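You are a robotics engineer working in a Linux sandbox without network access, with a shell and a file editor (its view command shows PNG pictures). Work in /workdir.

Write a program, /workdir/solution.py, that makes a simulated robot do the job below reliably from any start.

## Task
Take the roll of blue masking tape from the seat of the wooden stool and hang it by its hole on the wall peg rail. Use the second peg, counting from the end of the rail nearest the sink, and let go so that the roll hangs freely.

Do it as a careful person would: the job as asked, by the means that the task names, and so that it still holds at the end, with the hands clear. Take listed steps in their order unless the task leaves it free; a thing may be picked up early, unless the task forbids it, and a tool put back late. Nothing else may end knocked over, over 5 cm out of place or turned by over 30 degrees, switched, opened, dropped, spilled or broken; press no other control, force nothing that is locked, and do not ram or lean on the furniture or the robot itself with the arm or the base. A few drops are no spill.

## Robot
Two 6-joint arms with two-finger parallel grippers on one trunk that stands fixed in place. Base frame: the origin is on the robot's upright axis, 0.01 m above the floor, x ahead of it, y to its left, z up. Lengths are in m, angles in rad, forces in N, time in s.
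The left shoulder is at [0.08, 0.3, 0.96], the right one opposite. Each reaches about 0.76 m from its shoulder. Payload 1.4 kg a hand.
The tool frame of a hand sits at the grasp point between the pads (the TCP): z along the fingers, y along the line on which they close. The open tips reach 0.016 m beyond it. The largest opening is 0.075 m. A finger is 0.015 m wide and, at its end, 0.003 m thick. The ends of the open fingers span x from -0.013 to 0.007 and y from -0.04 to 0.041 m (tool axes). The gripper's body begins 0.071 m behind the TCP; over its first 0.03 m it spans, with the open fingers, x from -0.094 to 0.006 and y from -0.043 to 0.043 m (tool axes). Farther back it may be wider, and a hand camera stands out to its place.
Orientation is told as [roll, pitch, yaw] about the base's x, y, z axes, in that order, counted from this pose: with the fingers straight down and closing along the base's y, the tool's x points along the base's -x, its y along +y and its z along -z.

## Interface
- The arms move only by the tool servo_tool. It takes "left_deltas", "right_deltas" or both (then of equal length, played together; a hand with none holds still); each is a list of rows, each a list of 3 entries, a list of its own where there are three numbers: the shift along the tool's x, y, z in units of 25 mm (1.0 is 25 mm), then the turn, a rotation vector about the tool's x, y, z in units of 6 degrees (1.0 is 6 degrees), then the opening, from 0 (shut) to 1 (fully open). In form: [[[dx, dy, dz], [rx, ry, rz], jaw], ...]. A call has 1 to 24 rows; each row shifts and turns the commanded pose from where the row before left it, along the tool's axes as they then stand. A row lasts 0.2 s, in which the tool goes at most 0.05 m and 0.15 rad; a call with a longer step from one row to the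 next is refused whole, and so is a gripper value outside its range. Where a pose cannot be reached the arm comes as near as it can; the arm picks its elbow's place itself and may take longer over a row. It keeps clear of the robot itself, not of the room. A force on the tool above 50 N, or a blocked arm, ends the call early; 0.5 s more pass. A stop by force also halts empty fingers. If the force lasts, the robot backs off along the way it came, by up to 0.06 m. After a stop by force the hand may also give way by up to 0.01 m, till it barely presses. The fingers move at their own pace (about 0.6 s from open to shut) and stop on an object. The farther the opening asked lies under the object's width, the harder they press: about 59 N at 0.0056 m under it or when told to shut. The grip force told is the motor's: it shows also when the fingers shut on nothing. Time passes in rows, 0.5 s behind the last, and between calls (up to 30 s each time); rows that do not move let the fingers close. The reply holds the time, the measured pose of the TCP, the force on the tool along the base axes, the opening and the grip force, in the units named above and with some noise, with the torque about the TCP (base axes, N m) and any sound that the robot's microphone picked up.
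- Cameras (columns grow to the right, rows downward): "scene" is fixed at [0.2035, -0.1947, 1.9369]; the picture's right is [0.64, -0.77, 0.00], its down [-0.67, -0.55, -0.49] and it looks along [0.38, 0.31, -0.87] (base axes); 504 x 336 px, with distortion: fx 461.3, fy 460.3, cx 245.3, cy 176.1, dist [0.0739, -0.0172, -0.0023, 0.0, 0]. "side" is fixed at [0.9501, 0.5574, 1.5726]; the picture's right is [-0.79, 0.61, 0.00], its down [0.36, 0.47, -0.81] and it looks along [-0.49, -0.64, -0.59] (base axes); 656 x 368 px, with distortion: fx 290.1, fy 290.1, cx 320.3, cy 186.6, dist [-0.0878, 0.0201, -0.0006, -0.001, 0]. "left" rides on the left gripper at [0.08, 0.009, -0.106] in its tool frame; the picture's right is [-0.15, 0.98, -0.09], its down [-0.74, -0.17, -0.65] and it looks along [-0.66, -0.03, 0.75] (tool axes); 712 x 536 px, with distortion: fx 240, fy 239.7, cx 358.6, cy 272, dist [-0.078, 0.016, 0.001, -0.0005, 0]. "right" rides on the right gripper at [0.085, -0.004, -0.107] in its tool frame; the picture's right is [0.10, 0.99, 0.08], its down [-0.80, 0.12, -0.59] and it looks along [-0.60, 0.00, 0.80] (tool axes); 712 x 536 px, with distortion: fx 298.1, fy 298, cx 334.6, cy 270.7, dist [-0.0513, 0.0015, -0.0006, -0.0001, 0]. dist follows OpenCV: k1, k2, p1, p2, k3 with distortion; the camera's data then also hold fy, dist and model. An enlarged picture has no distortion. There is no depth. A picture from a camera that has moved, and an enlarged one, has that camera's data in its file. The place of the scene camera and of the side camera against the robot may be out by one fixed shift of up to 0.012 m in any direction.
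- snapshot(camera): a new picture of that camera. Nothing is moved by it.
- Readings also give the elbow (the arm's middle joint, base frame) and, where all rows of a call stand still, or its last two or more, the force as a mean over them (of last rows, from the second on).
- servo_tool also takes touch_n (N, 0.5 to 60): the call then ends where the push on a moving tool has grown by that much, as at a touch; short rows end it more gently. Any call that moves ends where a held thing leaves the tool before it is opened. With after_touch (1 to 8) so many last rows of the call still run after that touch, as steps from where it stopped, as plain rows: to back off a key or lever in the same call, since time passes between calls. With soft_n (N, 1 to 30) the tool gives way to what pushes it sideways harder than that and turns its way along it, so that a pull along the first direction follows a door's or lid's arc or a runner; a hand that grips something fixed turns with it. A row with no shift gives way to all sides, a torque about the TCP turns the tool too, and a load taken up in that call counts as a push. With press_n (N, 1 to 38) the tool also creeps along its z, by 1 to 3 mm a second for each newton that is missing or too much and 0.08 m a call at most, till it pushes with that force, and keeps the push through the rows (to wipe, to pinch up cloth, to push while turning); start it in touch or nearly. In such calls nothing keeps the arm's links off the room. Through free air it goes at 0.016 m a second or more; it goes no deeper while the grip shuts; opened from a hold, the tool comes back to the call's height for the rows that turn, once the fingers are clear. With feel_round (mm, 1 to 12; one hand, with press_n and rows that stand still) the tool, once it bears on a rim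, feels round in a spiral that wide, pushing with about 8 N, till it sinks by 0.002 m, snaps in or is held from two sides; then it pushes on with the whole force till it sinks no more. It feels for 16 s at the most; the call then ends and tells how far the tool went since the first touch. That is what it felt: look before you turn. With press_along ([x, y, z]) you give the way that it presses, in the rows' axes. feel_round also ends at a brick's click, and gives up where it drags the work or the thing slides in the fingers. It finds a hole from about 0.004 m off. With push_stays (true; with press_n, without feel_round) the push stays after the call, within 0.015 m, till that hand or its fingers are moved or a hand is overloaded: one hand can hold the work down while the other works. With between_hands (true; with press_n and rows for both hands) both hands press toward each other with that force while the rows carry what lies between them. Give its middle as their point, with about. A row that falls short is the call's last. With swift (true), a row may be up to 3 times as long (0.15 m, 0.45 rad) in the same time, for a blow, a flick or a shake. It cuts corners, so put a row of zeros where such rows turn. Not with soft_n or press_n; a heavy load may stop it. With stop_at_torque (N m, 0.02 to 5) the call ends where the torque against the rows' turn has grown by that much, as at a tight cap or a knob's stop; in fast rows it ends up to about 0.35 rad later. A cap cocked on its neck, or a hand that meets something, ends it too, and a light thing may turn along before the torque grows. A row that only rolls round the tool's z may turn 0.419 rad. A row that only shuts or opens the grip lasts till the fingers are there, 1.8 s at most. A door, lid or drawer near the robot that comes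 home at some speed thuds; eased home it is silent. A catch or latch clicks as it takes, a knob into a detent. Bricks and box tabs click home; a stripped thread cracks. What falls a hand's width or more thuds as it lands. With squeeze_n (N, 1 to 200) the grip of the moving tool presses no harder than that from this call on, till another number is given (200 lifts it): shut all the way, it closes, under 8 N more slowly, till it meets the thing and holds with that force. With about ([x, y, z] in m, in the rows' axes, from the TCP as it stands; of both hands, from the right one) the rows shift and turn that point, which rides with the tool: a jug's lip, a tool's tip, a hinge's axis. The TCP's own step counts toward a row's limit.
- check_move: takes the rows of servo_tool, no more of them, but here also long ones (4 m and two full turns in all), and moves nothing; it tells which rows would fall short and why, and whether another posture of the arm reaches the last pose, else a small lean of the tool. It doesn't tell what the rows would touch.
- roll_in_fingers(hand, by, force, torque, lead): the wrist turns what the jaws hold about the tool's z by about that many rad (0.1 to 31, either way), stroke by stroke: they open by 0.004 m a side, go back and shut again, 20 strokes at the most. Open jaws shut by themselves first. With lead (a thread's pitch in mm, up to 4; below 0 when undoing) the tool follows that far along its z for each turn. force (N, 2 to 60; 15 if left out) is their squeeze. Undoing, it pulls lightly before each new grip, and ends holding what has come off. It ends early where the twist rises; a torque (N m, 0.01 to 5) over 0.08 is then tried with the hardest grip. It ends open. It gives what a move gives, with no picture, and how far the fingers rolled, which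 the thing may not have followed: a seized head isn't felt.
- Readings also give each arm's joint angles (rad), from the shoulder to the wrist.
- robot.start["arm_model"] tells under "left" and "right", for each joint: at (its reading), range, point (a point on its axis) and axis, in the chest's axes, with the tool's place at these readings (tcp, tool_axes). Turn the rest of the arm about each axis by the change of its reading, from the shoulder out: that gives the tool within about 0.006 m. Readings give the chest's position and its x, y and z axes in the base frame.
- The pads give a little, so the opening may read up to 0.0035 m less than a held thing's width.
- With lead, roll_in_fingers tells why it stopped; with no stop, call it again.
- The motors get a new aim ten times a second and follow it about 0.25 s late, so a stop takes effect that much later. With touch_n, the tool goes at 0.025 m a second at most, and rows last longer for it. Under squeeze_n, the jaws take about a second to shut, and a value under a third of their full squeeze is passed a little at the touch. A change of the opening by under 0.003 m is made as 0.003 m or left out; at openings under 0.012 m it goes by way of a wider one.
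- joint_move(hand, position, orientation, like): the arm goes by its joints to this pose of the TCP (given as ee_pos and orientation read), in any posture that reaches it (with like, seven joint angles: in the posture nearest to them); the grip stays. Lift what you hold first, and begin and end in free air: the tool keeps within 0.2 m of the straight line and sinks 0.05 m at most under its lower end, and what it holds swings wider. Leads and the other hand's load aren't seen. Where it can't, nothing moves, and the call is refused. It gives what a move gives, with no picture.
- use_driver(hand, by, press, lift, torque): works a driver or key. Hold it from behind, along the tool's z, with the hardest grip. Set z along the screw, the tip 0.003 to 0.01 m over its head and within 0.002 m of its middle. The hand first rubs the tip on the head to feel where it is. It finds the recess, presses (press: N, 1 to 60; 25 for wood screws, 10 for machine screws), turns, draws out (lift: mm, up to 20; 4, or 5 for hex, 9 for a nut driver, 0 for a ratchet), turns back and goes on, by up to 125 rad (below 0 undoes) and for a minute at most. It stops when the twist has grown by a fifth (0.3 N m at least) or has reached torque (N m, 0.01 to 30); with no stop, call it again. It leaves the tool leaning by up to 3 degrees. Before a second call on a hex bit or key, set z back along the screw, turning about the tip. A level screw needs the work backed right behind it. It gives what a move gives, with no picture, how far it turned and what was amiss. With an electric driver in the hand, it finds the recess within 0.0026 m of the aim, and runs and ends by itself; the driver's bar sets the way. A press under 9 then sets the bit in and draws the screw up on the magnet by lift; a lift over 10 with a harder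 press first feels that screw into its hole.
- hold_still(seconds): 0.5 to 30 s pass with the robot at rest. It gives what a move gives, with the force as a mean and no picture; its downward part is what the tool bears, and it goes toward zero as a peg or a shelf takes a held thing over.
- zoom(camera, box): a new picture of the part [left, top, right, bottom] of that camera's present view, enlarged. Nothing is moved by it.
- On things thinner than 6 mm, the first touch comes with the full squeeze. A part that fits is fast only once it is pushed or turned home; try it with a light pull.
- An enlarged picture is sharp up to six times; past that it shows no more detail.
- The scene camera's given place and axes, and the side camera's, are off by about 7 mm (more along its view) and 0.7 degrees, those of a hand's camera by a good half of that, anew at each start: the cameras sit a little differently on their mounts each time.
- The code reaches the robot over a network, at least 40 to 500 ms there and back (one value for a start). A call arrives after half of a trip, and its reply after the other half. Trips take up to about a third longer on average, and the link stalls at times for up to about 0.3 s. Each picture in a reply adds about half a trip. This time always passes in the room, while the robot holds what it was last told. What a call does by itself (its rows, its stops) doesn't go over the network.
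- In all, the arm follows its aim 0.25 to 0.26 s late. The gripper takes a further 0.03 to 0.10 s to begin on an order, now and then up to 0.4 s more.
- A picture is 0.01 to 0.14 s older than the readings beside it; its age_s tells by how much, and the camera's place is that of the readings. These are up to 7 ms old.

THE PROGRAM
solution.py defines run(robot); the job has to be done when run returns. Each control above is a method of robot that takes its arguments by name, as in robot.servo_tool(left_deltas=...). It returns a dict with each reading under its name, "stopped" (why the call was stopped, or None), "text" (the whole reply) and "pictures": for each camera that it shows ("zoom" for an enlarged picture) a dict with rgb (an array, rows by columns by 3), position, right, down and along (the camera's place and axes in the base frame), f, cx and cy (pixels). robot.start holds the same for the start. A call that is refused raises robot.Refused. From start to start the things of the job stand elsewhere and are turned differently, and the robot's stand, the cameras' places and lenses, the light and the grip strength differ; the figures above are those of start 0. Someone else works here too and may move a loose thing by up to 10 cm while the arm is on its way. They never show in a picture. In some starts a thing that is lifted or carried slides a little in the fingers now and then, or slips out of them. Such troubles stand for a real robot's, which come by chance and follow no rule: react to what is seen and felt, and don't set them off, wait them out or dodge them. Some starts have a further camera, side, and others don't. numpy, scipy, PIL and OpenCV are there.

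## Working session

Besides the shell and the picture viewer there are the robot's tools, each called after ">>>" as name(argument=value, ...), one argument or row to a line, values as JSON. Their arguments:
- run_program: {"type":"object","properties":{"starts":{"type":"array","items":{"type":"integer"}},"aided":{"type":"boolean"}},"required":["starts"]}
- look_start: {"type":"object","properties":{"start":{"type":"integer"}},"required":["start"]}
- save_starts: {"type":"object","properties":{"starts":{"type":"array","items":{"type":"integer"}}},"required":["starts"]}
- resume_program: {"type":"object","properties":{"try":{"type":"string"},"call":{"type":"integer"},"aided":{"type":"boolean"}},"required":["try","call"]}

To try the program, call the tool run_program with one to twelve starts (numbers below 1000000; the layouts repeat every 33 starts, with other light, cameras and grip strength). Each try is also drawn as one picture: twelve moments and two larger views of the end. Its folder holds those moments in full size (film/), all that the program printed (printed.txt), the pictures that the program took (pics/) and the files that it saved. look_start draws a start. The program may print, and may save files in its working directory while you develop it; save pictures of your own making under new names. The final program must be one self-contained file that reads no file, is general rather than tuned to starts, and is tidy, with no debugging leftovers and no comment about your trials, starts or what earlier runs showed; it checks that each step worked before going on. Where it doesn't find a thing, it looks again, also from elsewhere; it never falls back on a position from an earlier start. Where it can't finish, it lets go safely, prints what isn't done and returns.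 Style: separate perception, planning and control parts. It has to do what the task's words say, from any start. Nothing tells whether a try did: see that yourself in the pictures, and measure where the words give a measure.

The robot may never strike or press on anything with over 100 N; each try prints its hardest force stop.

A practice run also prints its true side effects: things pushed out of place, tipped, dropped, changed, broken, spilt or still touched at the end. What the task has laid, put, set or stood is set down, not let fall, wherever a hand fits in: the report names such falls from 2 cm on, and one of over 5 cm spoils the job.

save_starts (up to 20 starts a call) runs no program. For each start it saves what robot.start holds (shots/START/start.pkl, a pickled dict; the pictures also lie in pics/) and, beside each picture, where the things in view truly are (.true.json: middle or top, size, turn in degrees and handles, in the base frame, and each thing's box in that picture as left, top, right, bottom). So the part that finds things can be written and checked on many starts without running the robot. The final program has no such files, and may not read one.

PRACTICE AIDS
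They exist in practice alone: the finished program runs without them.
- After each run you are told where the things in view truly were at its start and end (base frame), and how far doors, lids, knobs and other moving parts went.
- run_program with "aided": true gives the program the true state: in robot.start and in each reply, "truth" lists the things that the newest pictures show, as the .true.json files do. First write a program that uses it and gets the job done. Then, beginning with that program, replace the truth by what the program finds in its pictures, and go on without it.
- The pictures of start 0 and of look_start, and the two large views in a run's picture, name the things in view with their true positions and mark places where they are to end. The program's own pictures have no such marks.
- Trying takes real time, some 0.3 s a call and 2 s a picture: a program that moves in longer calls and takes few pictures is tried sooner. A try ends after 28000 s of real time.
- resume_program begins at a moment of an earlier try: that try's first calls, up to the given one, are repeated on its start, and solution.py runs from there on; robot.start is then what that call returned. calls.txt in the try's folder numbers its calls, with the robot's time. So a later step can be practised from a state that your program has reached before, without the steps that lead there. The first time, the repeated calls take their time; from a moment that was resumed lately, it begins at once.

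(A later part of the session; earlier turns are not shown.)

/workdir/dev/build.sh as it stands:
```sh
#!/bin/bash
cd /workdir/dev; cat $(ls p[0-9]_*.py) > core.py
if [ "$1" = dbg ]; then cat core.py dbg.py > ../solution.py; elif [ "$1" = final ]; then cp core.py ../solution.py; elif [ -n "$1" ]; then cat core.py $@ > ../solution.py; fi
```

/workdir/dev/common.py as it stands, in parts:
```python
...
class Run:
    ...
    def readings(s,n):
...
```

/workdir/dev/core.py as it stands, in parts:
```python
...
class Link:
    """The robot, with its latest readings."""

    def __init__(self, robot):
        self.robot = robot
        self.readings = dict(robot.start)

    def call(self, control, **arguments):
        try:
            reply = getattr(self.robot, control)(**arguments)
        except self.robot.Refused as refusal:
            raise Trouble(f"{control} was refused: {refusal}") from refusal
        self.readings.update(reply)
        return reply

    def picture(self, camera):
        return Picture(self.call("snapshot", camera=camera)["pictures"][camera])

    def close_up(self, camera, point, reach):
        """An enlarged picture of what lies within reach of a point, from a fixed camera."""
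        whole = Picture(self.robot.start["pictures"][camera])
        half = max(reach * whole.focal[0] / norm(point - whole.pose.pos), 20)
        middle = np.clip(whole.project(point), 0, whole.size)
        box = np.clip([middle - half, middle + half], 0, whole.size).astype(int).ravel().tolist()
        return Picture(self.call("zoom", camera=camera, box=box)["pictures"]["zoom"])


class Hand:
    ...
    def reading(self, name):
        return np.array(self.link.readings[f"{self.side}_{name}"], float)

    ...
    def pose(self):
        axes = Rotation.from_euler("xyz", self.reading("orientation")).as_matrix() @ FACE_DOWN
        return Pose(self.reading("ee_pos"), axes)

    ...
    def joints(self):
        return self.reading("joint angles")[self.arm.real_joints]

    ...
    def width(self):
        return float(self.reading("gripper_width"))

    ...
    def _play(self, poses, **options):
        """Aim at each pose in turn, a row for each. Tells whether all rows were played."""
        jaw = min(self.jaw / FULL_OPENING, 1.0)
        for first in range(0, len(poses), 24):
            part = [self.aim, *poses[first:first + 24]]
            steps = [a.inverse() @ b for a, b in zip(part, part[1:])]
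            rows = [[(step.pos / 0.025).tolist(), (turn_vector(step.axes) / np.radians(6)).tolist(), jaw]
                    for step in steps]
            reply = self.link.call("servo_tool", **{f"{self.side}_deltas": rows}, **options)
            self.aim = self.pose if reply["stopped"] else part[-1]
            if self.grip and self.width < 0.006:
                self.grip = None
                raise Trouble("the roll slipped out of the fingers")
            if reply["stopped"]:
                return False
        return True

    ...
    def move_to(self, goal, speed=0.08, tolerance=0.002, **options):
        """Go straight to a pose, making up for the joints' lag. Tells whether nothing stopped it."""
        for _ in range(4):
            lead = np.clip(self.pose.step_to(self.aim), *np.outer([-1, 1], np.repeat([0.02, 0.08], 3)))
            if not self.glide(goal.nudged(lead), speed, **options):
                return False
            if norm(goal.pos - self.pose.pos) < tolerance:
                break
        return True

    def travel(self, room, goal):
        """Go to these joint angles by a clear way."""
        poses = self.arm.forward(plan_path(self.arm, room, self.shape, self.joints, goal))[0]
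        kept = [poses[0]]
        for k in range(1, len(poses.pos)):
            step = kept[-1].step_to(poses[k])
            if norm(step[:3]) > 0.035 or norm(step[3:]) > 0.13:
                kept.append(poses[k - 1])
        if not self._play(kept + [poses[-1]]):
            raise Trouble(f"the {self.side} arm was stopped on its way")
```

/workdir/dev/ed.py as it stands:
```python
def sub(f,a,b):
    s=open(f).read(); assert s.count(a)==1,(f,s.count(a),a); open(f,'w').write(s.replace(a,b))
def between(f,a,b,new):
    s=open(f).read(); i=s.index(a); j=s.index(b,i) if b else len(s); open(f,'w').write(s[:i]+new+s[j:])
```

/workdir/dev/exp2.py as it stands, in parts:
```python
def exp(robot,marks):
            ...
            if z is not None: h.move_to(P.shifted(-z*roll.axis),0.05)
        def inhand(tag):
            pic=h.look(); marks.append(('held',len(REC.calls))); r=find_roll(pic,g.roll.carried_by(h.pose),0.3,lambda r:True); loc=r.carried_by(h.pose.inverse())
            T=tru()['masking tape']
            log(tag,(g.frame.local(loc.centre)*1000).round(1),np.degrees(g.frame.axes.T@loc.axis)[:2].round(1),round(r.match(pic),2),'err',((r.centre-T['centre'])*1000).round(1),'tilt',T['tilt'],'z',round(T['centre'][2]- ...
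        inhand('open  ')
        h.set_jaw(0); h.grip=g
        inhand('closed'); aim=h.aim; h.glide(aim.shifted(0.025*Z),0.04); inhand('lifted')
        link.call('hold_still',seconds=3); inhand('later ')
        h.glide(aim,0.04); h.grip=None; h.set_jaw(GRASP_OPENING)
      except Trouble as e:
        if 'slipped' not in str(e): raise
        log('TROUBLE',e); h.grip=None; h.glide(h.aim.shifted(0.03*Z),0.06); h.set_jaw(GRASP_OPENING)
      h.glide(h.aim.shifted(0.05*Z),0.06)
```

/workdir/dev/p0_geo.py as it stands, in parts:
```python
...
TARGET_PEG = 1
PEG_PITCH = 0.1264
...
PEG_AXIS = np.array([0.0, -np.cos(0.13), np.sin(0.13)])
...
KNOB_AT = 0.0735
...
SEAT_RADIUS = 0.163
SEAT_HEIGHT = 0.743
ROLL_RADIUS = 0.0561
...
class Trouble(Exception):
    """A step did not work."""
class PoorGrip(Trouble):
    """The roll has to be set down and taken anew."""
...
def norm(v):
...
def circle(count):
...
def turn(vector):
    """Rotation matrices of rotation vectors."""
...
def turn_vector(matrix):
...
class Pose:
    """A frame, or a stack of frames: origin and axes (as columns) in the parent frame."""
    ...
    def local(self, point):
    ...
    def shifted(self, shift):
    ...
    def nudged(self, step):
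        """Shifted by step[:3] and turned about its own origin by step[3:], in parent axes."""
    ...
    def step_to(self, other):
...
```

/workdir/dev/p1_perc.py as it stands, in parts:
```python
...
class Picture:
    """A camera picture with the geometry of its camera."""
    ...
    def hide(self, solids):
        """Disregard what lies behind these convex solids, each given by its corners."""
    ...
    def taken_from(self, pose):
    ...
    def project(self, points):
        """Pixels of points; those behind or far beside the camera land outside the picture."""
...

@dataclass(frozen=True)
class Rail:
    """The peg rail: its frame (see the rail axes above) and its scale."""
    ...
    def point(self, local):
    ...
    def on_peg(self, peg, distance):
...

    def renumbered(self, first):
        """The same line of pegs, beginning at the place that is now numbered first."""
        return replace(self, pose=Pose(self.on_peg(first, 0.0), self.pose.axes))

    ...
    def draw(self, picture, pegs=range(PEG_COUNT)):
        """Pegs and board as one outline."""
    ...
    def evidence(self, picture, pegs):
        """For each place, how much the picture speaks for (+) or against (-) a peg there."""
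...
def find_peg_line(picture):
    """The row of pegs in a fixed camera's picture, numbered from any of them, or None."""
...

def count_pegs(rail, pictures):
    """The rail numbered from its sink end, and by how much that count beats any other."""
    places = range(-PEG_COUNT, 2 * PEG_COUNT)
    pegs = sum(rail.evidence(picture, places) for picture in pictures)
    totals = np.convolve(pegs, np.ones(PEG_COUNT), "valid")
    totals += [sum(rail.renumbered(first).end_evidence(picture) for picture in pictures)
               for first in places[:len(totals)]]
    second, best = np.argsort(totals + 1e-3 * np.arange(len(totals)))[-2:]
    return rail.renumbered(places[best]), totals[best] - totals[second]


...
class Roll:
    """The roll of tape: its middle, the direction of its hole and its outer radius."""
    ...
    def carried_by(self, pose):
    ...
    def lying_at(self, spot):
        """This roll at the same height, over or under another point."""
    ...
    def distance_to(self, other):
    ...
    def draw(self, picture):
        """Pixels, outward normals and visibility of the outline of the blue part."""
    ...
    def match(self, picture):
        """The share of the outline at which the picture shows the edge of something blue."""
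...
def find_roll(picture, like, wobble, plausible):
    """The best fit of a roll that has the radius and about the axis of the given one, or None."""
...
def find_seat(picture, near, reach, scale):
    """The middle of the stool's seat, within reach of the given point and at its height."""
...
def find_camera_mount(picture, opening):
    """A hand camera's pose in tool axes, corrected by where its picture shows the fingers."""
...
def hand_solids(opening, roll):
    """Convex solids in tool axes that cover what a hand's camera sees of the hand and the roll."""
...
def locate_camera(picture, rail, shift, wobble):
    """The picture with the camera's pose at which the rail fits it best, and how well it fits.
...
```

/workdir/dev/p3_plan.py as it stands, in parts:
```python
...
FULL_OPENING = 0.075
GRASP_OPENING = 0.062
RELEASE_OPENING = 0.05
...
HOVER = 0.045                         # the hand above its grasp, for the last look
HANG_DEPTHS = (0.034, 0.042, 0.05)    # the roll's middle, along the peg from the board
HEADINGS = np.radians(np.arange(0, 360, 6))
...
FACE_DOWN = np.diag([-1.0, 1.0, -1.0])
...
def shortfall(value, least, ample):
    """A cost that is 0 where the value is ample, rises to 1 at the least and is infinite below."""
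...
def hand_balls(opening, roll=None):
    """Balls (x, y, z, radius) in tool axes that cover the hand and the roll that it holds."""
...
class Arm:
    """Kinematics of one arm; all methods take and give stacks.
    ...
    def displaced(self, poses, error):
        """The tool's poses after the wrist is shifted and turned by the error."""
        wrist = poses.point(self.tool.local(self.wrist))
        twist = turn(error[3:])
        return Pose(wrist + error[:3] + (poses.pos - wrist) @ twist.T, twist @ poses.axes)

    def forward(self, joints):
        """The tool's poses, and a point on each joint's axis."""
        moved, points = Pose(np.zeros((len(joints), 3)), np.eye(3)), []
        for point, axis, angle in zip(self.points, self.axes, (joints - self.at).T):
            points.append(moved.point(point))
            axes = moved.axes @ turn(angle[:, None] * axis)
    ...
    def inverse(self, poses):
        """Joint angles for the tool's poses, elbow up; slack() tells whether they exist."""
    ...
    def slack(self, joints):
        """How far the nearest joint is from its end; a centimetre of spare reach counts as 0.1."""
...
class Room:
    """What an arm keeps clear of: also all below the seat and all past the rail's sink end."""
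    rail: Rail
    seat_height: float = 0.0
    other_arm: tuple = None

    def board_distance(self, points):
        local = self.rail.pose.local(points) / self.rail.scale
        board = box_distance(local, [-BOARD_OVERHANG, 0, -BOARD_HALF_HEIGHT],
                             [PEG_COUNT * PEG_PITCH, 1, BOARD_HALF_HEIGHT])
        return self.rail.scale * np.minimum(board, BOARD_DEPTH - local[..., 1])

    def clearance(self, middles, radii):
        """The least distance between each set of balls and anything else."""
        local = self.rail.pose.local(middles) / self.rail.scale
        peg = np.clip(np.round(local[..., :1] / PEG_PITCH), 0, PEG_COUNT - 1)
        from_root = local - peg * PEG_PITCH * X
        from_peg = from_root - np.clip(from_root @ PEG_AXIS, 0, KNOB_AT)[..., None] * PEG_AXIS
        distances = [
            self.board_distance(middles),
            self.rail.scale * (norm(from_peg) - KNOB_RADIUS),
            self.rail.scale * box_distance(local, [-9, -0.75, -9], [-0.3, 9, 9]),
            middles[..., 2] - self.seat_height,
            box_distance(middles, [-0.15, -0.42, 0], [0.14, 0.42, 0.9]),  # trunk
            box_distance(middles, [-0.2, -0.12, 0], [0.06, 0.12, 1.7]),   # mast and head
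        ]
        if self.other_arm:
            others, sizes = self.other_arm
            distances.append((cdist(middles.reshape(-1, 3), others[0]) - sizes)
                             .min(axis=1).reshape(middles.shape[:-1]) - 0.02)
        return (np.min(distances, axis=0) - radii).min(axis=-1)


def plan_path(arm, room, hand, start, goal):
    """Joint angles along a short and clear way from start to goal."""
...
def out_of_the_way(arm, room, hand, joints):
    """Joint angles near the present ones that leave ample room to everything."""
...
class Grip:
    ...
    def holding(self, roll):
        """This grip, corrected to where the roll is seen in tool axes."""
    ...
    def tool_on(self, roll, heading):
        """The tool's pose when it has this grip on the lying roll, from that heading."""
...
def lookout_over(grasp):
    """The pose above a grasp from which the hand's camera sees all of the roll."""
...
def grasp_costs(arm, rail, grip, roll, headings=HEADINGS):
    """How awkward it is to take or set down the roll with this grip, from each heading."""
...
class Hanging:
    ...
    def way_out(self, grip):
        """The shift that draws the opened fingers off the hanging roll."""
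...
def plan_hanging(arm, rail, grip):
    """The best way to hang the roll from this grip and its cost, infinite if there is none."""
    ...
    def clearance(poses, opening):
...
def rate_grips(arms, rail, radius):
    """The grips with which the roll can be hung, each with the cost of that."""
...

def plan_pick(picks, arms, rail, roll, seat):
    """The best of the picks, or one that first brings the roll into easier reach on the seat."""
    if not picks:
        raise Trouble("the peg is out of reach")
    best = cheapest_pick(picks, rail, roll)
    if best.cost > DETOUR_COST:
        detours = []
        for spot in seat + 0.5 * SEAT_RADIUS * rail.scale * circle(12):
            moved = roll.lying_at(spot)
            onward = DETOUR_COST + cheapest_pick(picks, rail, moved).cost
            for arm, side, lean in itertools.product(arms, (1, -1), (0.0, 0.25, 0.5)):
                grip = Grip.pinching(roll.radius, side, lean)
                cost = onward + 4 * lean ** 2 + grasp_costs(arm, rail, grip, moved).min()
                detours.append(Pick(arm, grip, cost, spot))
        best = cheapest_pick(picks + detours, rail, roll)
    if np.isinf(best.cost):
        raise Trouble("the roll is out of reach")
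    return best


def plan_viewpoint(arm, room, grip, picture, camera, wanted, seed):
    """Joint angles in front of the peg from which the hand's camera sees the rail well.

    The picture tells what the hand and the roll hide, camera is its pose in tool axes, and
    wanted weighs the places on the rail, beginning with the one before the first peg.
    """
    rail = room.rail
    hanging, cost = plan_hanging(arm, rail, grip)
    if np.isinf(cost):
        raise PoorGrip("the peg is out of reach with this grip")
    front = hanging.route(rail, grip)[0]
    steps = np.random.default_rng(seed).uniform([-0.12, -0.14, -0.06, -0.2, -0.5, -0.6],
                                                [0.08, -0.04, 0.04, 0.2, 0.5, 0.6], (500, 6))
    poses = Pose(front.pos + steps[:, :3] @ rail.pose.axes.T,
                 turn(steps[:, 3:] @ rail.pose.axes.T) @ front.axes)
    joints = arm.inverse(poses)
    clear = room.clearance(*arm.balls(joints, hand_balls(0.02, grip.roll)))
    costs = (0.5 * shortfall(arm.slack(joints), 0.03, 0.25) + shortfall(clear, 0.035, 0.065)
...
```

```bash
cd /workdir/dev && python - <<'E'
from ed import *
sub('p3_plan.py',"(0.0, 0.25, 0.5)):","(0.0, 0.25, 0.5, 0.7)):")
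E
cat > p4_ctl.py <<'E'
# ----------------------------------------------------------------------------------------------
# Control
# ----------------------------------------------------------------------------------------------

TOUCH_FORCE = 25     # N; just above what the joints' friction adds to the force that is read
EMPTY_WIDTH = 0.006  # fingers closer than this hold nothing


class Link:
    """The robot, with its latest readings."""

    def __init__(self, robot):
        self.robot = robot
        self.readings = dict(robot.start)
        self.fixed_cameras = {name: Picture(robot.start["pictures"][name])
                              for name in ("scene", "side") if name in robot.start["pictures"]}

    def call(self, control, **arguments):
        try:
            reply = getattr(self.robot, control)(**arguments)
        except self.robot.Refused as refusal:
            raise Trouble(f"{control} was refused: {refusal}") from refusal
        self.readings.update(reply)
        return reply

    def picture(self, camera):
        return Picture(self.call("snapshot", camera=camera)["pictures"][camera])

    def zoom(self, camera, middle, half):
        size = self.fixed_cameras[camera].size
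        middle = np.clip(middle, 0, size)
        box = np.clip([middle - half, middle + half], 0, size).astype(int).ravel().tolist()
        return Picture(self.call("zoom", camera=camera, box=box)["pictures"]["zoom"])

    def close_up(self, camera, point, reach):
        """An enlarged picture of what lies within reach of a point, from a fixed camera."""
        whole = self.fixed_cameras[camera]
        half = max(reach * whole.focal[0] / norm(point - whole.pose.pos), 20)
        return self.zoom(camera, whole.project(point), half)

    def survey(self):
        """Pictures from each fixed camera: the whole view, then enlarged parts of it."""
        for camera, whole in self.fixed_cameras.items():
            yield self.picture(camera)
            for middle in itertools.product((0.3, 0.7), repeat=2):
                yield self.zoom(camera, middle * whole.size, 0.3 * whole.size)


class Hand:
    """One arm with its gripper and its camera."""

    def __init__(self, link, side):
        self.link, self.side = link, side
        self.arm = Arm(link.robot.start, side)
        self.aim = self.read_pose  # the commanded pose, which the soft joints trail
        self.jaw = self.width
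        self.grip = None
        self.way_back = []         # poses that lead out of a tight place, the nearest last
        picture = Picture(link.robot.start["pictures"][side])
        self.camera = find_camera_mount(picture.taken_from(self.pose.inverse() @ picture.pose),
                                        self.width)

    def reading(self, name):
        return np.array(self.link.readings[f"{self.side}_{name}"], float)

    @property
    def read_pose(self):
        axes = Rotation.from_euler("xyz", self.reading("orientation")).as_matrix() @ FACE_DOWN
        return Pose(self.reading("ee_pos"), axes)

    @property
    def pose(self):
        return self.arm.displaced(self.read_pose, self.arm.error)

    @property
    def joints(self):
        return self.reading("joint angles")[self.arm.real_joints]

    @property
    def width(self):
        return float(self.reading("gripper_width"))

    @property
    def shape(self):
        return hand_balls(max(self.width, self.jaw), self.grip and self.grip.roll)

    def balls(self):
        return self.arm.balls(self.joints[None], self.shape)

    def look(self):
        return self.link.picture(self.side).taken_from(self.pose @ self.camera)

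    def _play(self, aims, **options):
        """Aim at each pose in turn, a row for each. Tells whether all rows were played."""
        jaw = min(self.jaw / FULL_OPENING, 1.0)
        for first in range(0, len(aims), 24):
            part = [self.aim, *aims[first:first + 24]]
            steps = [a.inverse() @ b for a, b in zip(part, part[1:])]
            rows = [[(step.pos / 0.025).tolist(),
                     (turn_vector(step.axes) / np.radians(6)).tolist(), jaw] for step in steps]
            reply = self.link.call("servo_tool", **{f"{self.side}_deltas": rows}, **options)
            self.aim = self.read_pose if reply["stopped"] else part[-1]
            if self.grip and self.width < EMPTY_WIDTH:
                self.grip = None
                raise Trouble("the roll slipped out of the fingers")
            if reply["stopped"]:
                return False
        return True

    def shut(self):
        self.jaw = 0.0
        self._play([self.aim] * 3)

    def open(self, width):
        self.jaw, self.grip = width, None
        self._play([self.aim] * 3)

    def move_to(self, goal, speed=0.06, tolerance=0.002, **options):
        """Go straight to a pose, making up for the joints' lag. Tells whether nothing stopped it."""
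        for _ in range(4):
            most = np.repeat([0.015, 0.06], 3)
            lead = np.clip(self.read_pose.step_to(self.aim), -most, most)
            step = self.aim.step_to(self.arm.displaced(goal, -self.arm.error).nudged(lead))
            rows = int(max(norm(step[:3]) / (0.2 * speed), norm(step[3:]) / 0.08)) + 1
            if not self._play([self.aim.nudged(step * (k + 1) / rows) for k in range(rows)],
                              **options):
                return False
            if norm(goal.pos - self.pose.pos) < tolerance:
                break
        return True

    def advance(self, goal):
        """Go gently into a tight place and note the way back. Tells whether it got there."""
        self.way_back.append(self.pose)
        self.move_to(goal, touch_n=TOUCH_FORCE)
        return norm(goal.pos - self.pose.pos) < 0.01

    def withdraw(self):
        while self.way_back:
            self.move_to(self.way_back.pop(), tolerance=0.01)

    def travel(self, room, goal):
        """Go to these joint angles by a clear way."""
        poses = self.arm.forward(plan_path(self.arm, room, self.shape, self.joints, goal))[0]
        aims = self.arm.displaced(poses, -self.arm.error)
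        kept = [aims[0]]
        for k in range(1, len(aims.pos)):
            step = kept[-1].step_to(aims[k])
            if norm(step[:3]) > 0.035 or norm(step[3:]) > 0.13:
                kept.append(aims[k - 1])
        if not self._play(kept + [aims[-1]] * 2) or norm(self.pose.pos - poses.pos[-1]) > 0.04:
            raise Trouble(f"the {self.side} arm was held up on its way")


E
cat > p5_job.py <<'E'
# ----------------------------------------------------------------------------------------------
# The job
# ----------------------------------------------------------------------------------------------

ATTEMPTS = 8

# How much each place on the rail matters at each look, from the place before the first peg on.
RAIL_LOOKS = ([1, 1, 1, 1, 0.5], [2, 2, 1, 0.3], [0, 0.5, 1, 0.5, 0.5, 0.5, 1, 1], [1, 1, 2, 1])


class Job:
    """The steps of the job. Each of them raises Trouble where its check fails."""

    def __init__(self, robot):
        self.link = Link(robot)
        self.hands = {side: Hand(self.link, side) for side in ("left", "right")}
        self.arms = [hand.arm for hand in self.hands.values()]
        self.rail, self.rail_pictures = self.find_rail()
        self.radius = ROLL_RADIUS * self.rail.scale
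        self.picks = rate_grips(self.arms, self.rail, self.radius)
        self.seat = None
        self.seat_height = SEAT_HEIGHT * self.rail.scale
        self.tried_peg = False

    # Moving about

    def holder(self):
        return next((hand for hand in self.hands.values() if hand.grip), None)

    def other(self, hand):
        return next(other for other in self.hands.values() if other is not hand)

    def room_for(self, hand):
        return Room(self.rail, self.seat_height).with_balls(*self.other(hand).balls())

    def make_way(self, hand, middles, radii):
        """Take an arm away from these balls, if it is near them."""
        if gap_between((middles, radii), hand.balls()).min() < 0.04:
            room = self.room_for(hand)
            hand.travel(room, out_of_the_way(hand.arm, room.with_balls(middles, radii),
                                             hand.shape, hand.joints))

    def bring(self, hand, pose, *later_poses):
        """Bring a hand to the pose, with the other arm clear of that and of the later ones."""
        joints = np.array([hand.arm.inverse(each) for each in (pose, *later_poses)])
        self.make_way(self.other(hand), *hand.arm.balls(joints, hand.shape))
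        hand.travel(self.room_for(hand), joints[0])

    # Finding things

    def find_rail(self):
        for picture in self.link.survey():
            line = find_peg_line(picture)
            if line:
                return count_pegs(line, [picture])[0], [picture]
        raise Trouble("the peg rail was not found")

    def lies_at_seat_height(self, roll):
        return abs(roll.centre[2] - roll.half_width - self.seat_height) < 0.1

    def search_roll(self):
        """The roll on the seat, from any camera; the arms step aside if none shows it."""
        like = Roll(np.array([0.5, 0.0, self.seat_height]), -Z, self.radius)
        for _ in range(3):
            for camera in [*self.link.fixed_cameras, *self.hands]:
                fixed = camera in self.link.fixed_cameras
                picture = self.link.picture(camera)
                roll = find_roll(picture, like, 0.01 if fixed else 0.07, self.lies_at_seat_height)
                if roll and fixed:
                    close_up = self.link.close_up(camera, roll.centre, 3 * self.radius)
                    roll = find_roll(close_up, roll, 0.01, self.lies_at_seat_height)
                if roll:
                    if self.seat is None:
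                        self.seat = find_seat(picture, roll.centre - roll.half_width * Z,
                                              SEAT_RADIUS, self.rail.scale)
                    return roll
            eye = self.link.fixed_cameras["scene"].pose.pos
            for hand in self.hands.values():
                sight_line = np.linspace(eye, hand.pose.pos, 12)
                self.make_way(hand, sight_line[None], np.full(12, 0.06))
        raise Trouble("the roll is not to be seen on the stool")

    def see_lying_roll(self, hand, expected):
        roll = find_roll(hand.look(), replace(expected, axis=-Z), 0.07, self.lies_at_seat_height)
        if roll:
            self.seat_height = roll.centre[2] - roll.half_width
        return roll

    def see_grip(self, hand, expected):
        """How the roll lies between the fingers, and the picture with both marked as in the way."""
        picture, like = hand.look(), expected.roll.carried_by(hand.pose)
        roll = find_roll(picture, like, 0.3, lambda roll: roll.distance_to(like) < 0.05)
        if not roll:
            raise PoorGrip("the roll is not to be seen between the fingers")
        grip = expected.holding(roll.carried_by(hand.pose.inverse()))
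        picture.hide([hand.pose.point(solid) for solid in hand_solids(hand.width, grip.roll)])
        return grip, picture

    def see_rail(self, hand, shift, wobble, least):
        """Measure the grip, and the hand's pose against the rail if it shows at least that well.

        The pose may be out by about shift and wobble. Gives the picture if it was measured.
        """
        hand.grip, picture = self.see_grip(hand, hand.grip)
        picture, support = locate_camera(picture, self.rail, shift, wobble)
        if support < least:
            return None
        hand.arm.note_error(hand.read_pose, picture.pose @ hand.camera.inverse())
        return picture

    def roll_hangs(self):
        """Whether the roll, held by no hand, is seen on the peg once it has had time to settle."""
        if not self.tried_peg or self.holder():
            return False
        self.link.call("hold_still", seconds=2)
        middle = self.rail.on_peg(TARGET_PEG, HANG_DEPTHS[0]) - 0.55 * self.radius * Z
        like = Roll(middle, self.rail.pose.axes[:, 1], self.radius)
        pictures = itertools.chain(
            (self.link.close_up(camera, middle, 0.15) for camera in self.link.fixed_cameras),
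            (hand.look() for hand in self.hands.values()))
        return any(find_roll(picture, like, 0.2, lambda roll: roll.distance_to(like) < 0.05)
                   for picture in pictures)

    # Taking the roll

    def approach(self):
        """Bring a hand over the roll. Gives the pick and the roll as that hand sees it."""
        roll = None
        for _ in range(5):
            expected = roll or self.search_roll()
            pick = plan_pick(self.picks, self.arms, self.rail, expected, self.seat)
            hand, grasp = self.hands[pick.arm.side], pick.grip.tool_on(expected, pick.heading)
            hand.jaw = GRASP_OPENING
            self.bring(hand, lookout_over(grasp), grasp)
            roll = self.see_lying_roll(hand, expected)
            if roll and roll.distance_to(expected) < 0.035:
                costs = grasp_costs(pick.arm, self.rail, pick.grip, roll, np.array([pick.heading]))
                if np.isfinite(costs[0]):
                    return pick, roll
        raise Trouble("no hand got a good look at the roll")

    def grasp(self, hand, pick, roll):
        """Lower the fingers over the roll's wall and shut them."""
        for _ in range(3):
            hand.move_to(pick.grip.tool_on(roll, pick.heading).shifted(HOVER * Z), tolerance=0.005)
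            expected, roll = roll, self.see_lying_roll(hand, roll)
            if not roll or roll.distance_to(expected) > 0.025:
                raise Trouble("the roll is no longer where it was")
            if roll.distance_to(expected) < 0.008:
                break
        hand.advance(pick.grip.tool_on(roll, pick.heading))
        if self.see_grip(hand, pick.grip)[0].roll.distance_to(pick.grip.roll) > 0.01:
            raise Trouble("the fingers did not get over the roll's wall")
        hand.shut()
        try:
            if hand.width < EMPTY_WIDTH:
                raise Trouble("the fingers shut on nothing")
            hand.grip = self.see_grip(hand, pick.grip)[0]
            if hand.grip.depth < 0.6 * pick.grip.depth:
                raise Trouble("the grip is too shallow")
        except Trouble:
            hand.open(GRASP_OPENING)
            raise

    def set_down(self, hand, spots):
        """Lay the held roll on the seat, at the handiest of these spots, and draw back."""
        hand.arm.error = np.zeros(6)
        flat = Roll((self.seat_height + hand.grip.roll.half_width) * Z, -Z, self.radius)
        place = plan_placing(hand.arm, self.rail, hand.grip, hand.pose,
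                             [flat.lying_at(spot) for spot in spots])
        self.bring(hand, place.shifted(HOVER * Z), place)
        if not hand.advance(place):
            raise Trouble("the roll did not come down on the seat")
        hand.open(GRASP_OPENING)
        hand.withdraw()

    def fetch(self):
        """Lift the roll with a hand and a grip that can hang it."""
        for _ in range(3):
            pick, roll = self.approach()
            hand = self.hands[pick.arm.side]
            self.grasp(hand, pick, roll)
            hand.withdraw()
            hand.grip = self.see_grip(hand, hand.grip)[0]
            if pick.spot is None:
                return hand
            self.set_down(hand, [pick.spot])
        raise Trouble("the roll could not be brought into reach")

    # Hanging it

    def find_peg(self, hand):
        """Look at the rail with the hand's camera till its place and the count of pegs are sure."""
        seen = False
        for wanted in RAIL_LOOKS:
            hand.grip, picture = self.see_grip(hand, hand.grip)
            route = self.choose_hanging(hand).route(self.rail, hand.grip)
            self.bring(hand, plan_viewpoint(hand.arm, self.rail, hand.grip, picture, hand.camera,
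                                            route[0], wanted), *route)
            picture = self.see_rail(hand, 0.015, 0.05, 0.5)
            if picture:
                seen = True
                self.rail_pictures.append(picture)
                rail, margin = count_pegs(self.rail, self.rail_pictures)
                if margin > 0.05 and norm(rail.pose.pos - self.rail.pose.pos) > 0.01:
                    self.rail, self.picks = rail, rate_grips(self.arms, rail, self.radius)
                    raise Trouble("the pegs had been miscounted")
                if margin > 0.2:
                    break
        if not seen:
            raise Trouble("the hand's camera does not show the rail")

    def choose_hanging(self, hand):
        hanging, cost = plan_hanging(hand.arm, self.rail, hand.grip)
        if np.isinf(cost):
            raise PoorGrip("the peg is out of reach with this grip")
        return hanging

    def hang(self, hand):
        """Thread the roll over the peg, looking before each move, lower it and let go."""
        self.find_peg(hand)
        hanging = self.choose_hanging(hand)
        self.bring(hand, *hanging.route(self.rail, hand.grip))
        self.tried_peg = True
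        for stage in range(4):
            self.see_rail(hand, 0.003, 0.012, 0.2)
            if not hand.advance(hanging.route(self.rail, hand.grip)[stage]) and stage < 2:
                raise Trouble("the roll did not go over the knob")
        picture = self.see_rail(hand, 0.003, 0.012, 0.1)
        if not picture or not self.rail.passes_through(hand.grip.roll.carried_by(hand.pose)):
            raise Trouble("the peg is not seen through the roll's hole")
        hand.way_back = [hand.pose.shifted(hanging.way_out(hand.grip))]
        hand.open(RELEASE_OPENING)
        hand.withdraw()

    # The whole of it

    def recover(self, let_go):
        """Get the hands out of tight places and, if asked, the roll back on the seat."""
        for _ in range(3):
            try:
                for hand in self.hands.values():
                    hand.withdraw()
                    if hand.grip and let_go:
                        self.set_down(hand, spots_on_seat(self.seat, self.rail.scale))
                return
            except Trouble as trouble:
                print(f"While drawing back, {trouble}.")

    def do(self):
        for _ in range(ATTEMPTS):
            try:
                self.hang(self.holder() or self.fetch())
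            except Trouble as trouble:
                print(f"A step failed: {trouble}.")
                self.recover(let_go=isinstance(trouble, PoorGrip))
            if self.roll_hangs():
                return
        self.recover(let_go=True)
        raise Trouble("no attempt left it there")


def run(robot):
    try:
        Job(robot).do()
        print("The roll hangs on the second peg.")
    except Trouble as trouble:
        print(f"Not done: the roll does not hang on the second peg, as {trouble}.")
E
python - <<'E'
from ed import *
f='p3_plan.py'
sub(f,'''        return Pose(wrist + error[:3] + (poses.pos - wrist) @ twist.T, twist @ poses.axes)
''','''        return Pose(wrist + error[:3] + (poses.pos - wrist) @ twist.T, twist @ poses.axes)

    def note_error(self, read, seen):
        """Take the error from the tool's pose as read and as seen."""
        wrist = Pose(self.tool.local(self.wrist), np.eye(3))
        self.error = (read @ wrist).step_to(seen @ wrist)
''')
sub(f,'''@dataclass(frozen=True)
class Room:''','''def gap_between(balls, others):
    """The distance of each ball from the nearest of the others; both as middles and radii."""
    (middles, radii), (places, sizes) = balls, others
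    gaps = (cdist(middles.reshape(-1, 3), places.reshape(-1, 3))
            - np.broadcast_to(sizes, places.shape[:-1]).ravel())
    return gaps.min(axis=1).reshape(middles.shape[:-1]) - radii


@dataclass(frozen=True)
class Room:''')
sub(f,'''    other_arm: tuple = None
''','''    obstacles: tuple = ()

    def with_balls(self, middles, radii):
        return replace(self, obstacles=(*self.obstacles, (middles, radii)))
''')
between(f,"        if self.other_arm:","        return (np.min(distances",'''        distances += [gap_between((middles, 0.02), balls) for balls in self.obstacles]
''')
sub(f,"        for spot in seat + 0.5 * SEAT_RADIUS * rail.scale * circle(12):","        for spot in spots_on_seat(seat, rail.scale):")
sub(f,'''def plan_pick(''','''def spots_on_seat(seat, scale):
    """Places well inside the seat's edge."""
    return seat + 0.5 * SEAT_RADIUS * scale * circle(12)


def plan_pick(''')
between(f,'def plan_viewpoint(',None,'''def plan_placing(arm, rail, grip, now, places):
    """The tool's pose that lays the held roll at the handiest place, with little turning."""
    options = []
    for roll in places:
        poses = grip.tool_on(roll, HEADINGS)
        costs = grasp_costs(arm, rail, grip, roll) + 0.3 * norm(turn_vector(poses.axes @ now.axes.T))
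        options.append((costs.min(), poses[costs.argmin()]))
    cost, pose = min(options, key=lambda option: option[0])
    if np.isinf(cost):
        raise Trouble("the seat is out of reach with this grip")
    return pose


def plan_viewpoint(arm, rail, grip, picture, camera, front, wanted):
    """A pose near the one in front of the peg, from which the hand's camera sees the rail well.

    The picture tells what the hand and the roll hide, camera is its pose in tool axes, and
    wanted weighs the places on the rail, beginning with the one before the first peg.
    """
    steps = np.random.default_rng(0).uniform([-0.12, -0.14, -0.06, -0.2, -0.5, -0.6],
                                             [0.08, -0.04, 0.04, 0.2, 0.5, 0.6], (600, 6))
    poses = Pose(front.pos + steps[:, :3] @ rail.pose.axes.T,
                 turn(steps[:, 3:] @ rail.pose.axes.T) @ front.axes)
    joints = arm.inverse(poses)
    clear = Room(rail).clearance(*arm.balls(joints, hand_balls(0.02, grip.roll)))
    costs = (0.5 * shortfall(arm.slack(joints), 0.03, 0.25) + shortfall(clear, 0.035, 0.065)
             + norm(steps * [2, 1, 2, 0.4, 0.4, 0.4]))
    for k in np.flatnonzero(np.isfinite(costs)):
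        visible = rail.draw(picture.taken_from(poses[k] @ camera), range(-1, len(wanted) - 1))[2]
        costs[k] -= visible.reshape(len(wanted), -1).mean(axis=1) @ wanted
    if np.isinf(costs.min()):
        raise PoorGrip("the hand has no place from which to look at the rail")
    return poses[costs.argmin()]


''')
sub('p1_perc.py','''    def renumbered(self, first):''','''    def passes_through(self, roll):
        """Whether the target peg goes through the roll's hole, with its knob well out of it."""
        root, along = self.on_peg(TARGET_PEG, 0.0), self.pose.axes @ PEG_AXIS
        distance = (roll.centre - root) @ roll.axis / (along @ roll.axis)
        return (distance < self.scale * KNOB_AT - roll.half_width
                and norm(root + distance * along - roll.centre) < 0.8 * roll.radius)

    def renumbered(self, first):''')
E
cat > dbg.py <<'E'


import pickle, time
class Rec:
    def __init__(s,robot): s.r=robot; s.start=robot.start; s.Refused=robot.Refused; s.calls=[]; s.T={t['name']:t for t in robot.start.get('truth',[])}; s.T0=dict(s.T); s.t=0
    def __getattr__(s,n):
        def f(**k):
            rep=getattr(s.r,n)(**k); s.T.update({t['name']:t for t in rep.get('truth',[])}); s.t=rep.get('time_s',s.t)
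            s.calls.append((n,k,{**rep,'pictures':{c:{**p,'rgb':cv2.imencode('.png',np.asarray(p['rgb']))[1]} for c,p in rep['pictures'].items()}}))
            if rep['stopped']: log('STOP',rep['stopped'],rep.get('left_contact_force'),rep.get('right_contact_force'))
            for l in rep['text'].split('\n'):
                if n=='servo_tool' and not l.startswith(('time_s','left','right','chest','stopped')): log('TEXT',l)
            return rep
        return f
def log(*a): print(len(REC.calls),f'{REC.t:.0f}s',*a,file=LOG,flush=True)
def mm(v): return (np.array(v)*1000).round(0).astype(int)
def dg(v): return np.degrees(v).round(1)
def true_rail():
    T=REC.T0; t=T['second peg rail hook']; sc=(t['top'][2]-T['masking tape']['centre'][2])/0.563; ax=turn(np.radians(t['yaw'])*Z)
    return Rail(Pose(np.array(t['top'])-sc*ax@(PEG_PITCH*X+0.0335*PEG_AXIS+0.008*Z),ax),sc)
def tape(): return np.array(REC.T['masking tape']['centre']) if REC.T else np.zeros(3)
def wrap(cls,name,after):
    old=getattr(cls,name) if cls else globals()[name]
    def new(*a,**k):
        try: r=old(*a,**k)
        except Trouble as e: log('TROUBLE in',name,e); raise
        after(r,*a); return r
    if cls: setattr(cls,name,new)
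    else: globals()[name]=new
def rel(rail,p): return rail.pose.axes.T@(p-rail.on_peg(1,0))
def pk(P): return (P.pos,P.axes)
def a_rail(r,job):
    if REC.T: tr=true_rail(); log('rail err',mm(rel(tr,r[0].on_peg(1,0))),dg(tr.pose.step_to(r[0].pose)[5]),round(r[0].scale/tr.scale,3))
def a_loc(r,pic,rail,shift,wobble):
    MARKS.append(('loc',len(REC.calls),pk(pic.pose),pk(r[0].pose),pk(rail.pose),rail.scale,shift,wobble,cv2.imencode('.png',np.uint16(np.minimum(pic.sight_range,60)*1000))[1]))
    s=pic.pose.step_to(r[0].pose); log('  locate sup',round(r[1],2),'step',mm(s[:3]),dg(s[3:]),'ev',rail.evidence(r[0],range(-1,7)).round(2))
def a_seerail(r,job,h,*a):
    est=rel(job.rail,h.pose.point(h.grip.frame.pos)); log('  see_rail',r is not None,'est',mm(est),'RELERR',mm(est-rel(true_rail(),tape())) if REC.T else '','armerr',mm(h.arm.error[:3]),dg(h.arm.error[3:]))
def a_grip(r,job,h,e):
    g=r[0]; w=g.roll.carried_by(h.pose); MARKS.append(('grip',len(REC.calls),pk(r[1].pose),w.centre,w.axis,w.radius))
    d=e.frame.local(g.frame.pos); an=dg(e.frame.axes.T@g.roll.axis)[:2]
    if norm(d)>0.0015 or norm(an)>2 or not h.grip: log('  grip change',mm(d),an,'depth',mm(g.depth),'match',round(w.match(r[1]),2),'w',h.width)
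def a_pick(p,*a): log('PLAN',p.arm.side,'lean',-dg(turn_vector(p.grip.frame.axes)[1]),'side',np.sign(p.grip.frame.pos[1]),'cost',round(p.cost,2),'spot',p.spot)
def a_hang(H,job,h):
    q=h.arm.inverse(H.route(job.rail,h.grip)[2]); log('hanging d',mm(H.depth),'into',(job.rail.pose.axes.T@H.axes@h.grip.roll.axis).round(2),'y',H.axes[2,1].round(2),'slack',h.arm.slack(q).round(2),'clear',mm(Room(job.rail).clearance(*h.arm.balls(q[None],hand_balls(0.018)))))
wrap(Job,'find_rail',a_rail); wrap(None,'locate_camera',a_loc); wrap(Job,'see_rail',a_seerail); wrap(Job,'see_grip',a_grip); wrap(None,'plan_pick',a_pick); wrap(Job,'choose_hanging',a_hang)
wrap(Job,'search_roll',lambda r,job: log('search err',mm(r.centre-tape()),'seat',mm(job.seat-(REC.T['bar stool']['centre'] if 'bar stool' in REC.T else 0))[:2]))
wrap(Job,'see_lying_roll',lambda r,job,h,e: log('lying',r and (mm(r.centre-tape()),dg(r.axis[:2]),'vs expected',mm(r.centre-e.centre))))
wrap(None,'count_pegs',lambda r,rail,p: log('count margin',round(r[1],2),'shift',mm(norm(r[0].pose.pos-rail.pose.pos))))
wrap(Hand,'advance',lambda r,h,g: log('advance',r,mm(h.pose.step_to(g)[:3]),h.reading('contact_force'),'slack',h.arm.slack(h.joints).round(2)))
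wrap(Hand,'travel',lambda r,h,room,g: log('travel',h.side,(h.joints-g).round(2),'clear',mm(room.clearance(*h.balls()))))
wrap(Hand,'open',lambda r,h,w: log('open',w))
wrap(Job,'roll_hangs',lambda r,job: log('HANGS',r,mm(rel(true_rail(),tape())) if REC.T else ''))
for n in 'hang','fetch','set_down': wrap(Job,n,lambda *a:None)
run0=run
def run(robot):
    global REC,LOG,MARKS
    np.set_printoptions(precision=3,suppress=True,linewidth=200,legacy='1.25')
    LOG=open('log.txt','w'); REC=Rec(robot); MARKS=[]
    try: run0(REC)
    finally: pickle.dump({'start':robot.start,'calls':REC.calls,'marks':MARKS},open('rec.pkl','wb'))
E
./build.sh dbg; python -c "import core"; python -c "import numpy; print(numpy.__version__)"; df -h /workdir | tail -1
```

```text
2.3.5
/dev/vda        252G  1.9G   80G   3% /
```

>>> run_program(
  starts=[0,1,21,12],
  aided=true,
)

```text
start 0: the program ran to its end; ended at 59 s after 37 calls; force stops 0; side effects: none; picture: runs/010_start0/film.png
truly, at the start (base frame, m): masking tape middle [0.564, 0.21, 0.709], turned 33.0 degrees; second peg rail hook top [0.638, -0.069, 1.246], turned -134.0 degrees; bar stool middle [0.549, 0.125, 0.342], turned 139.0 degrees
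truly, at the end (base frame, m): masking tape middle [0.652, -0.083, 1.205], turned 41.0 degrees; second peg rail hook top [0.638, -0.069, 1.246], turned -134.0 degrees
The roll hangs on the second peg.

start 1: the program ran to its end; ended at 64 s after 41 calls; force stops 0; side effects: none; picture: runs/010_start1/film.png
truly, at the start (base frame, m): masking tape middle [0.546, 0.068, 0.796], turned -17.0 degrees; second peg rail hook top [0.661, -0.192, 1.388], turned -134.0 degrees
truly, at the end (base frame, m): masking tape middle [0.676, -0.206, 1.344], turned 41.0 degrees; second peg rail hook top [0.661, -0.192, 1.388], turned -134.0 degrees
The roll hangs on the second peg.

start 21: the program ran to its end; ended at 90 s after 43 calls; force stops 0; side effects: none; picture: runs/010_start21/film.png
truly, at the start (base frame, m): masking tape middle [0.588, 0.194, 0.78], turned -76.0 degrees; second peg rail hook top [0.633, -0.065, 1.363], turned -131.0 degrees; bar stool middle [0.523, 0.133, 0.383], turned 139.0 degrees
truly, at the end (base frame, m): masking tape middle [0.641, -0.073, 1.32], turned -122.0 degrees; second peg rail hook top [0.633, -0.065, 1.363], turned -131.0 degrees
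The roll hangs on the second peg.

start 12: the program ran to its end; ended at 124 s after 67 calls; force stops 0; side effects: the hand isn't clear of masking tape; picture: runs/010_start12/film.png
truly, at the start (base frame, m): masking tape middle [0.502, 0.147, 0.803], turned -163.0 degrees; second peg rail hook top [0.624, -0.155, 1.396], turned -141.0 degrees; bar stool middle [0.552, 0.062, 0.398], turned 128.0 degrees
truly, at the end (base frame, m): masking tape middle [0.486, 0.057, 0.803], turned -167.0 degrees; second peg rail hook top [0.624, -0.155, 1.396], turned -141.0 degrees; bar stool middle [0.552, 0.062, 0.398], turned 128.0 degrees
A step failed: the roll is no longer where it was.
A step failed: the right arm has no clear way.
A step failed: the right arm has no clear way.
A step failed: the right arm has no clear way.
A step failed: the right arm has no clear way.
A step failed: the right arm has no clear way.
A step failed: the right arm has no clear way.
A step failed: the right arm has no clear way.
Not done: the roll does not hang on the second peg, as no attempt left it there.
```

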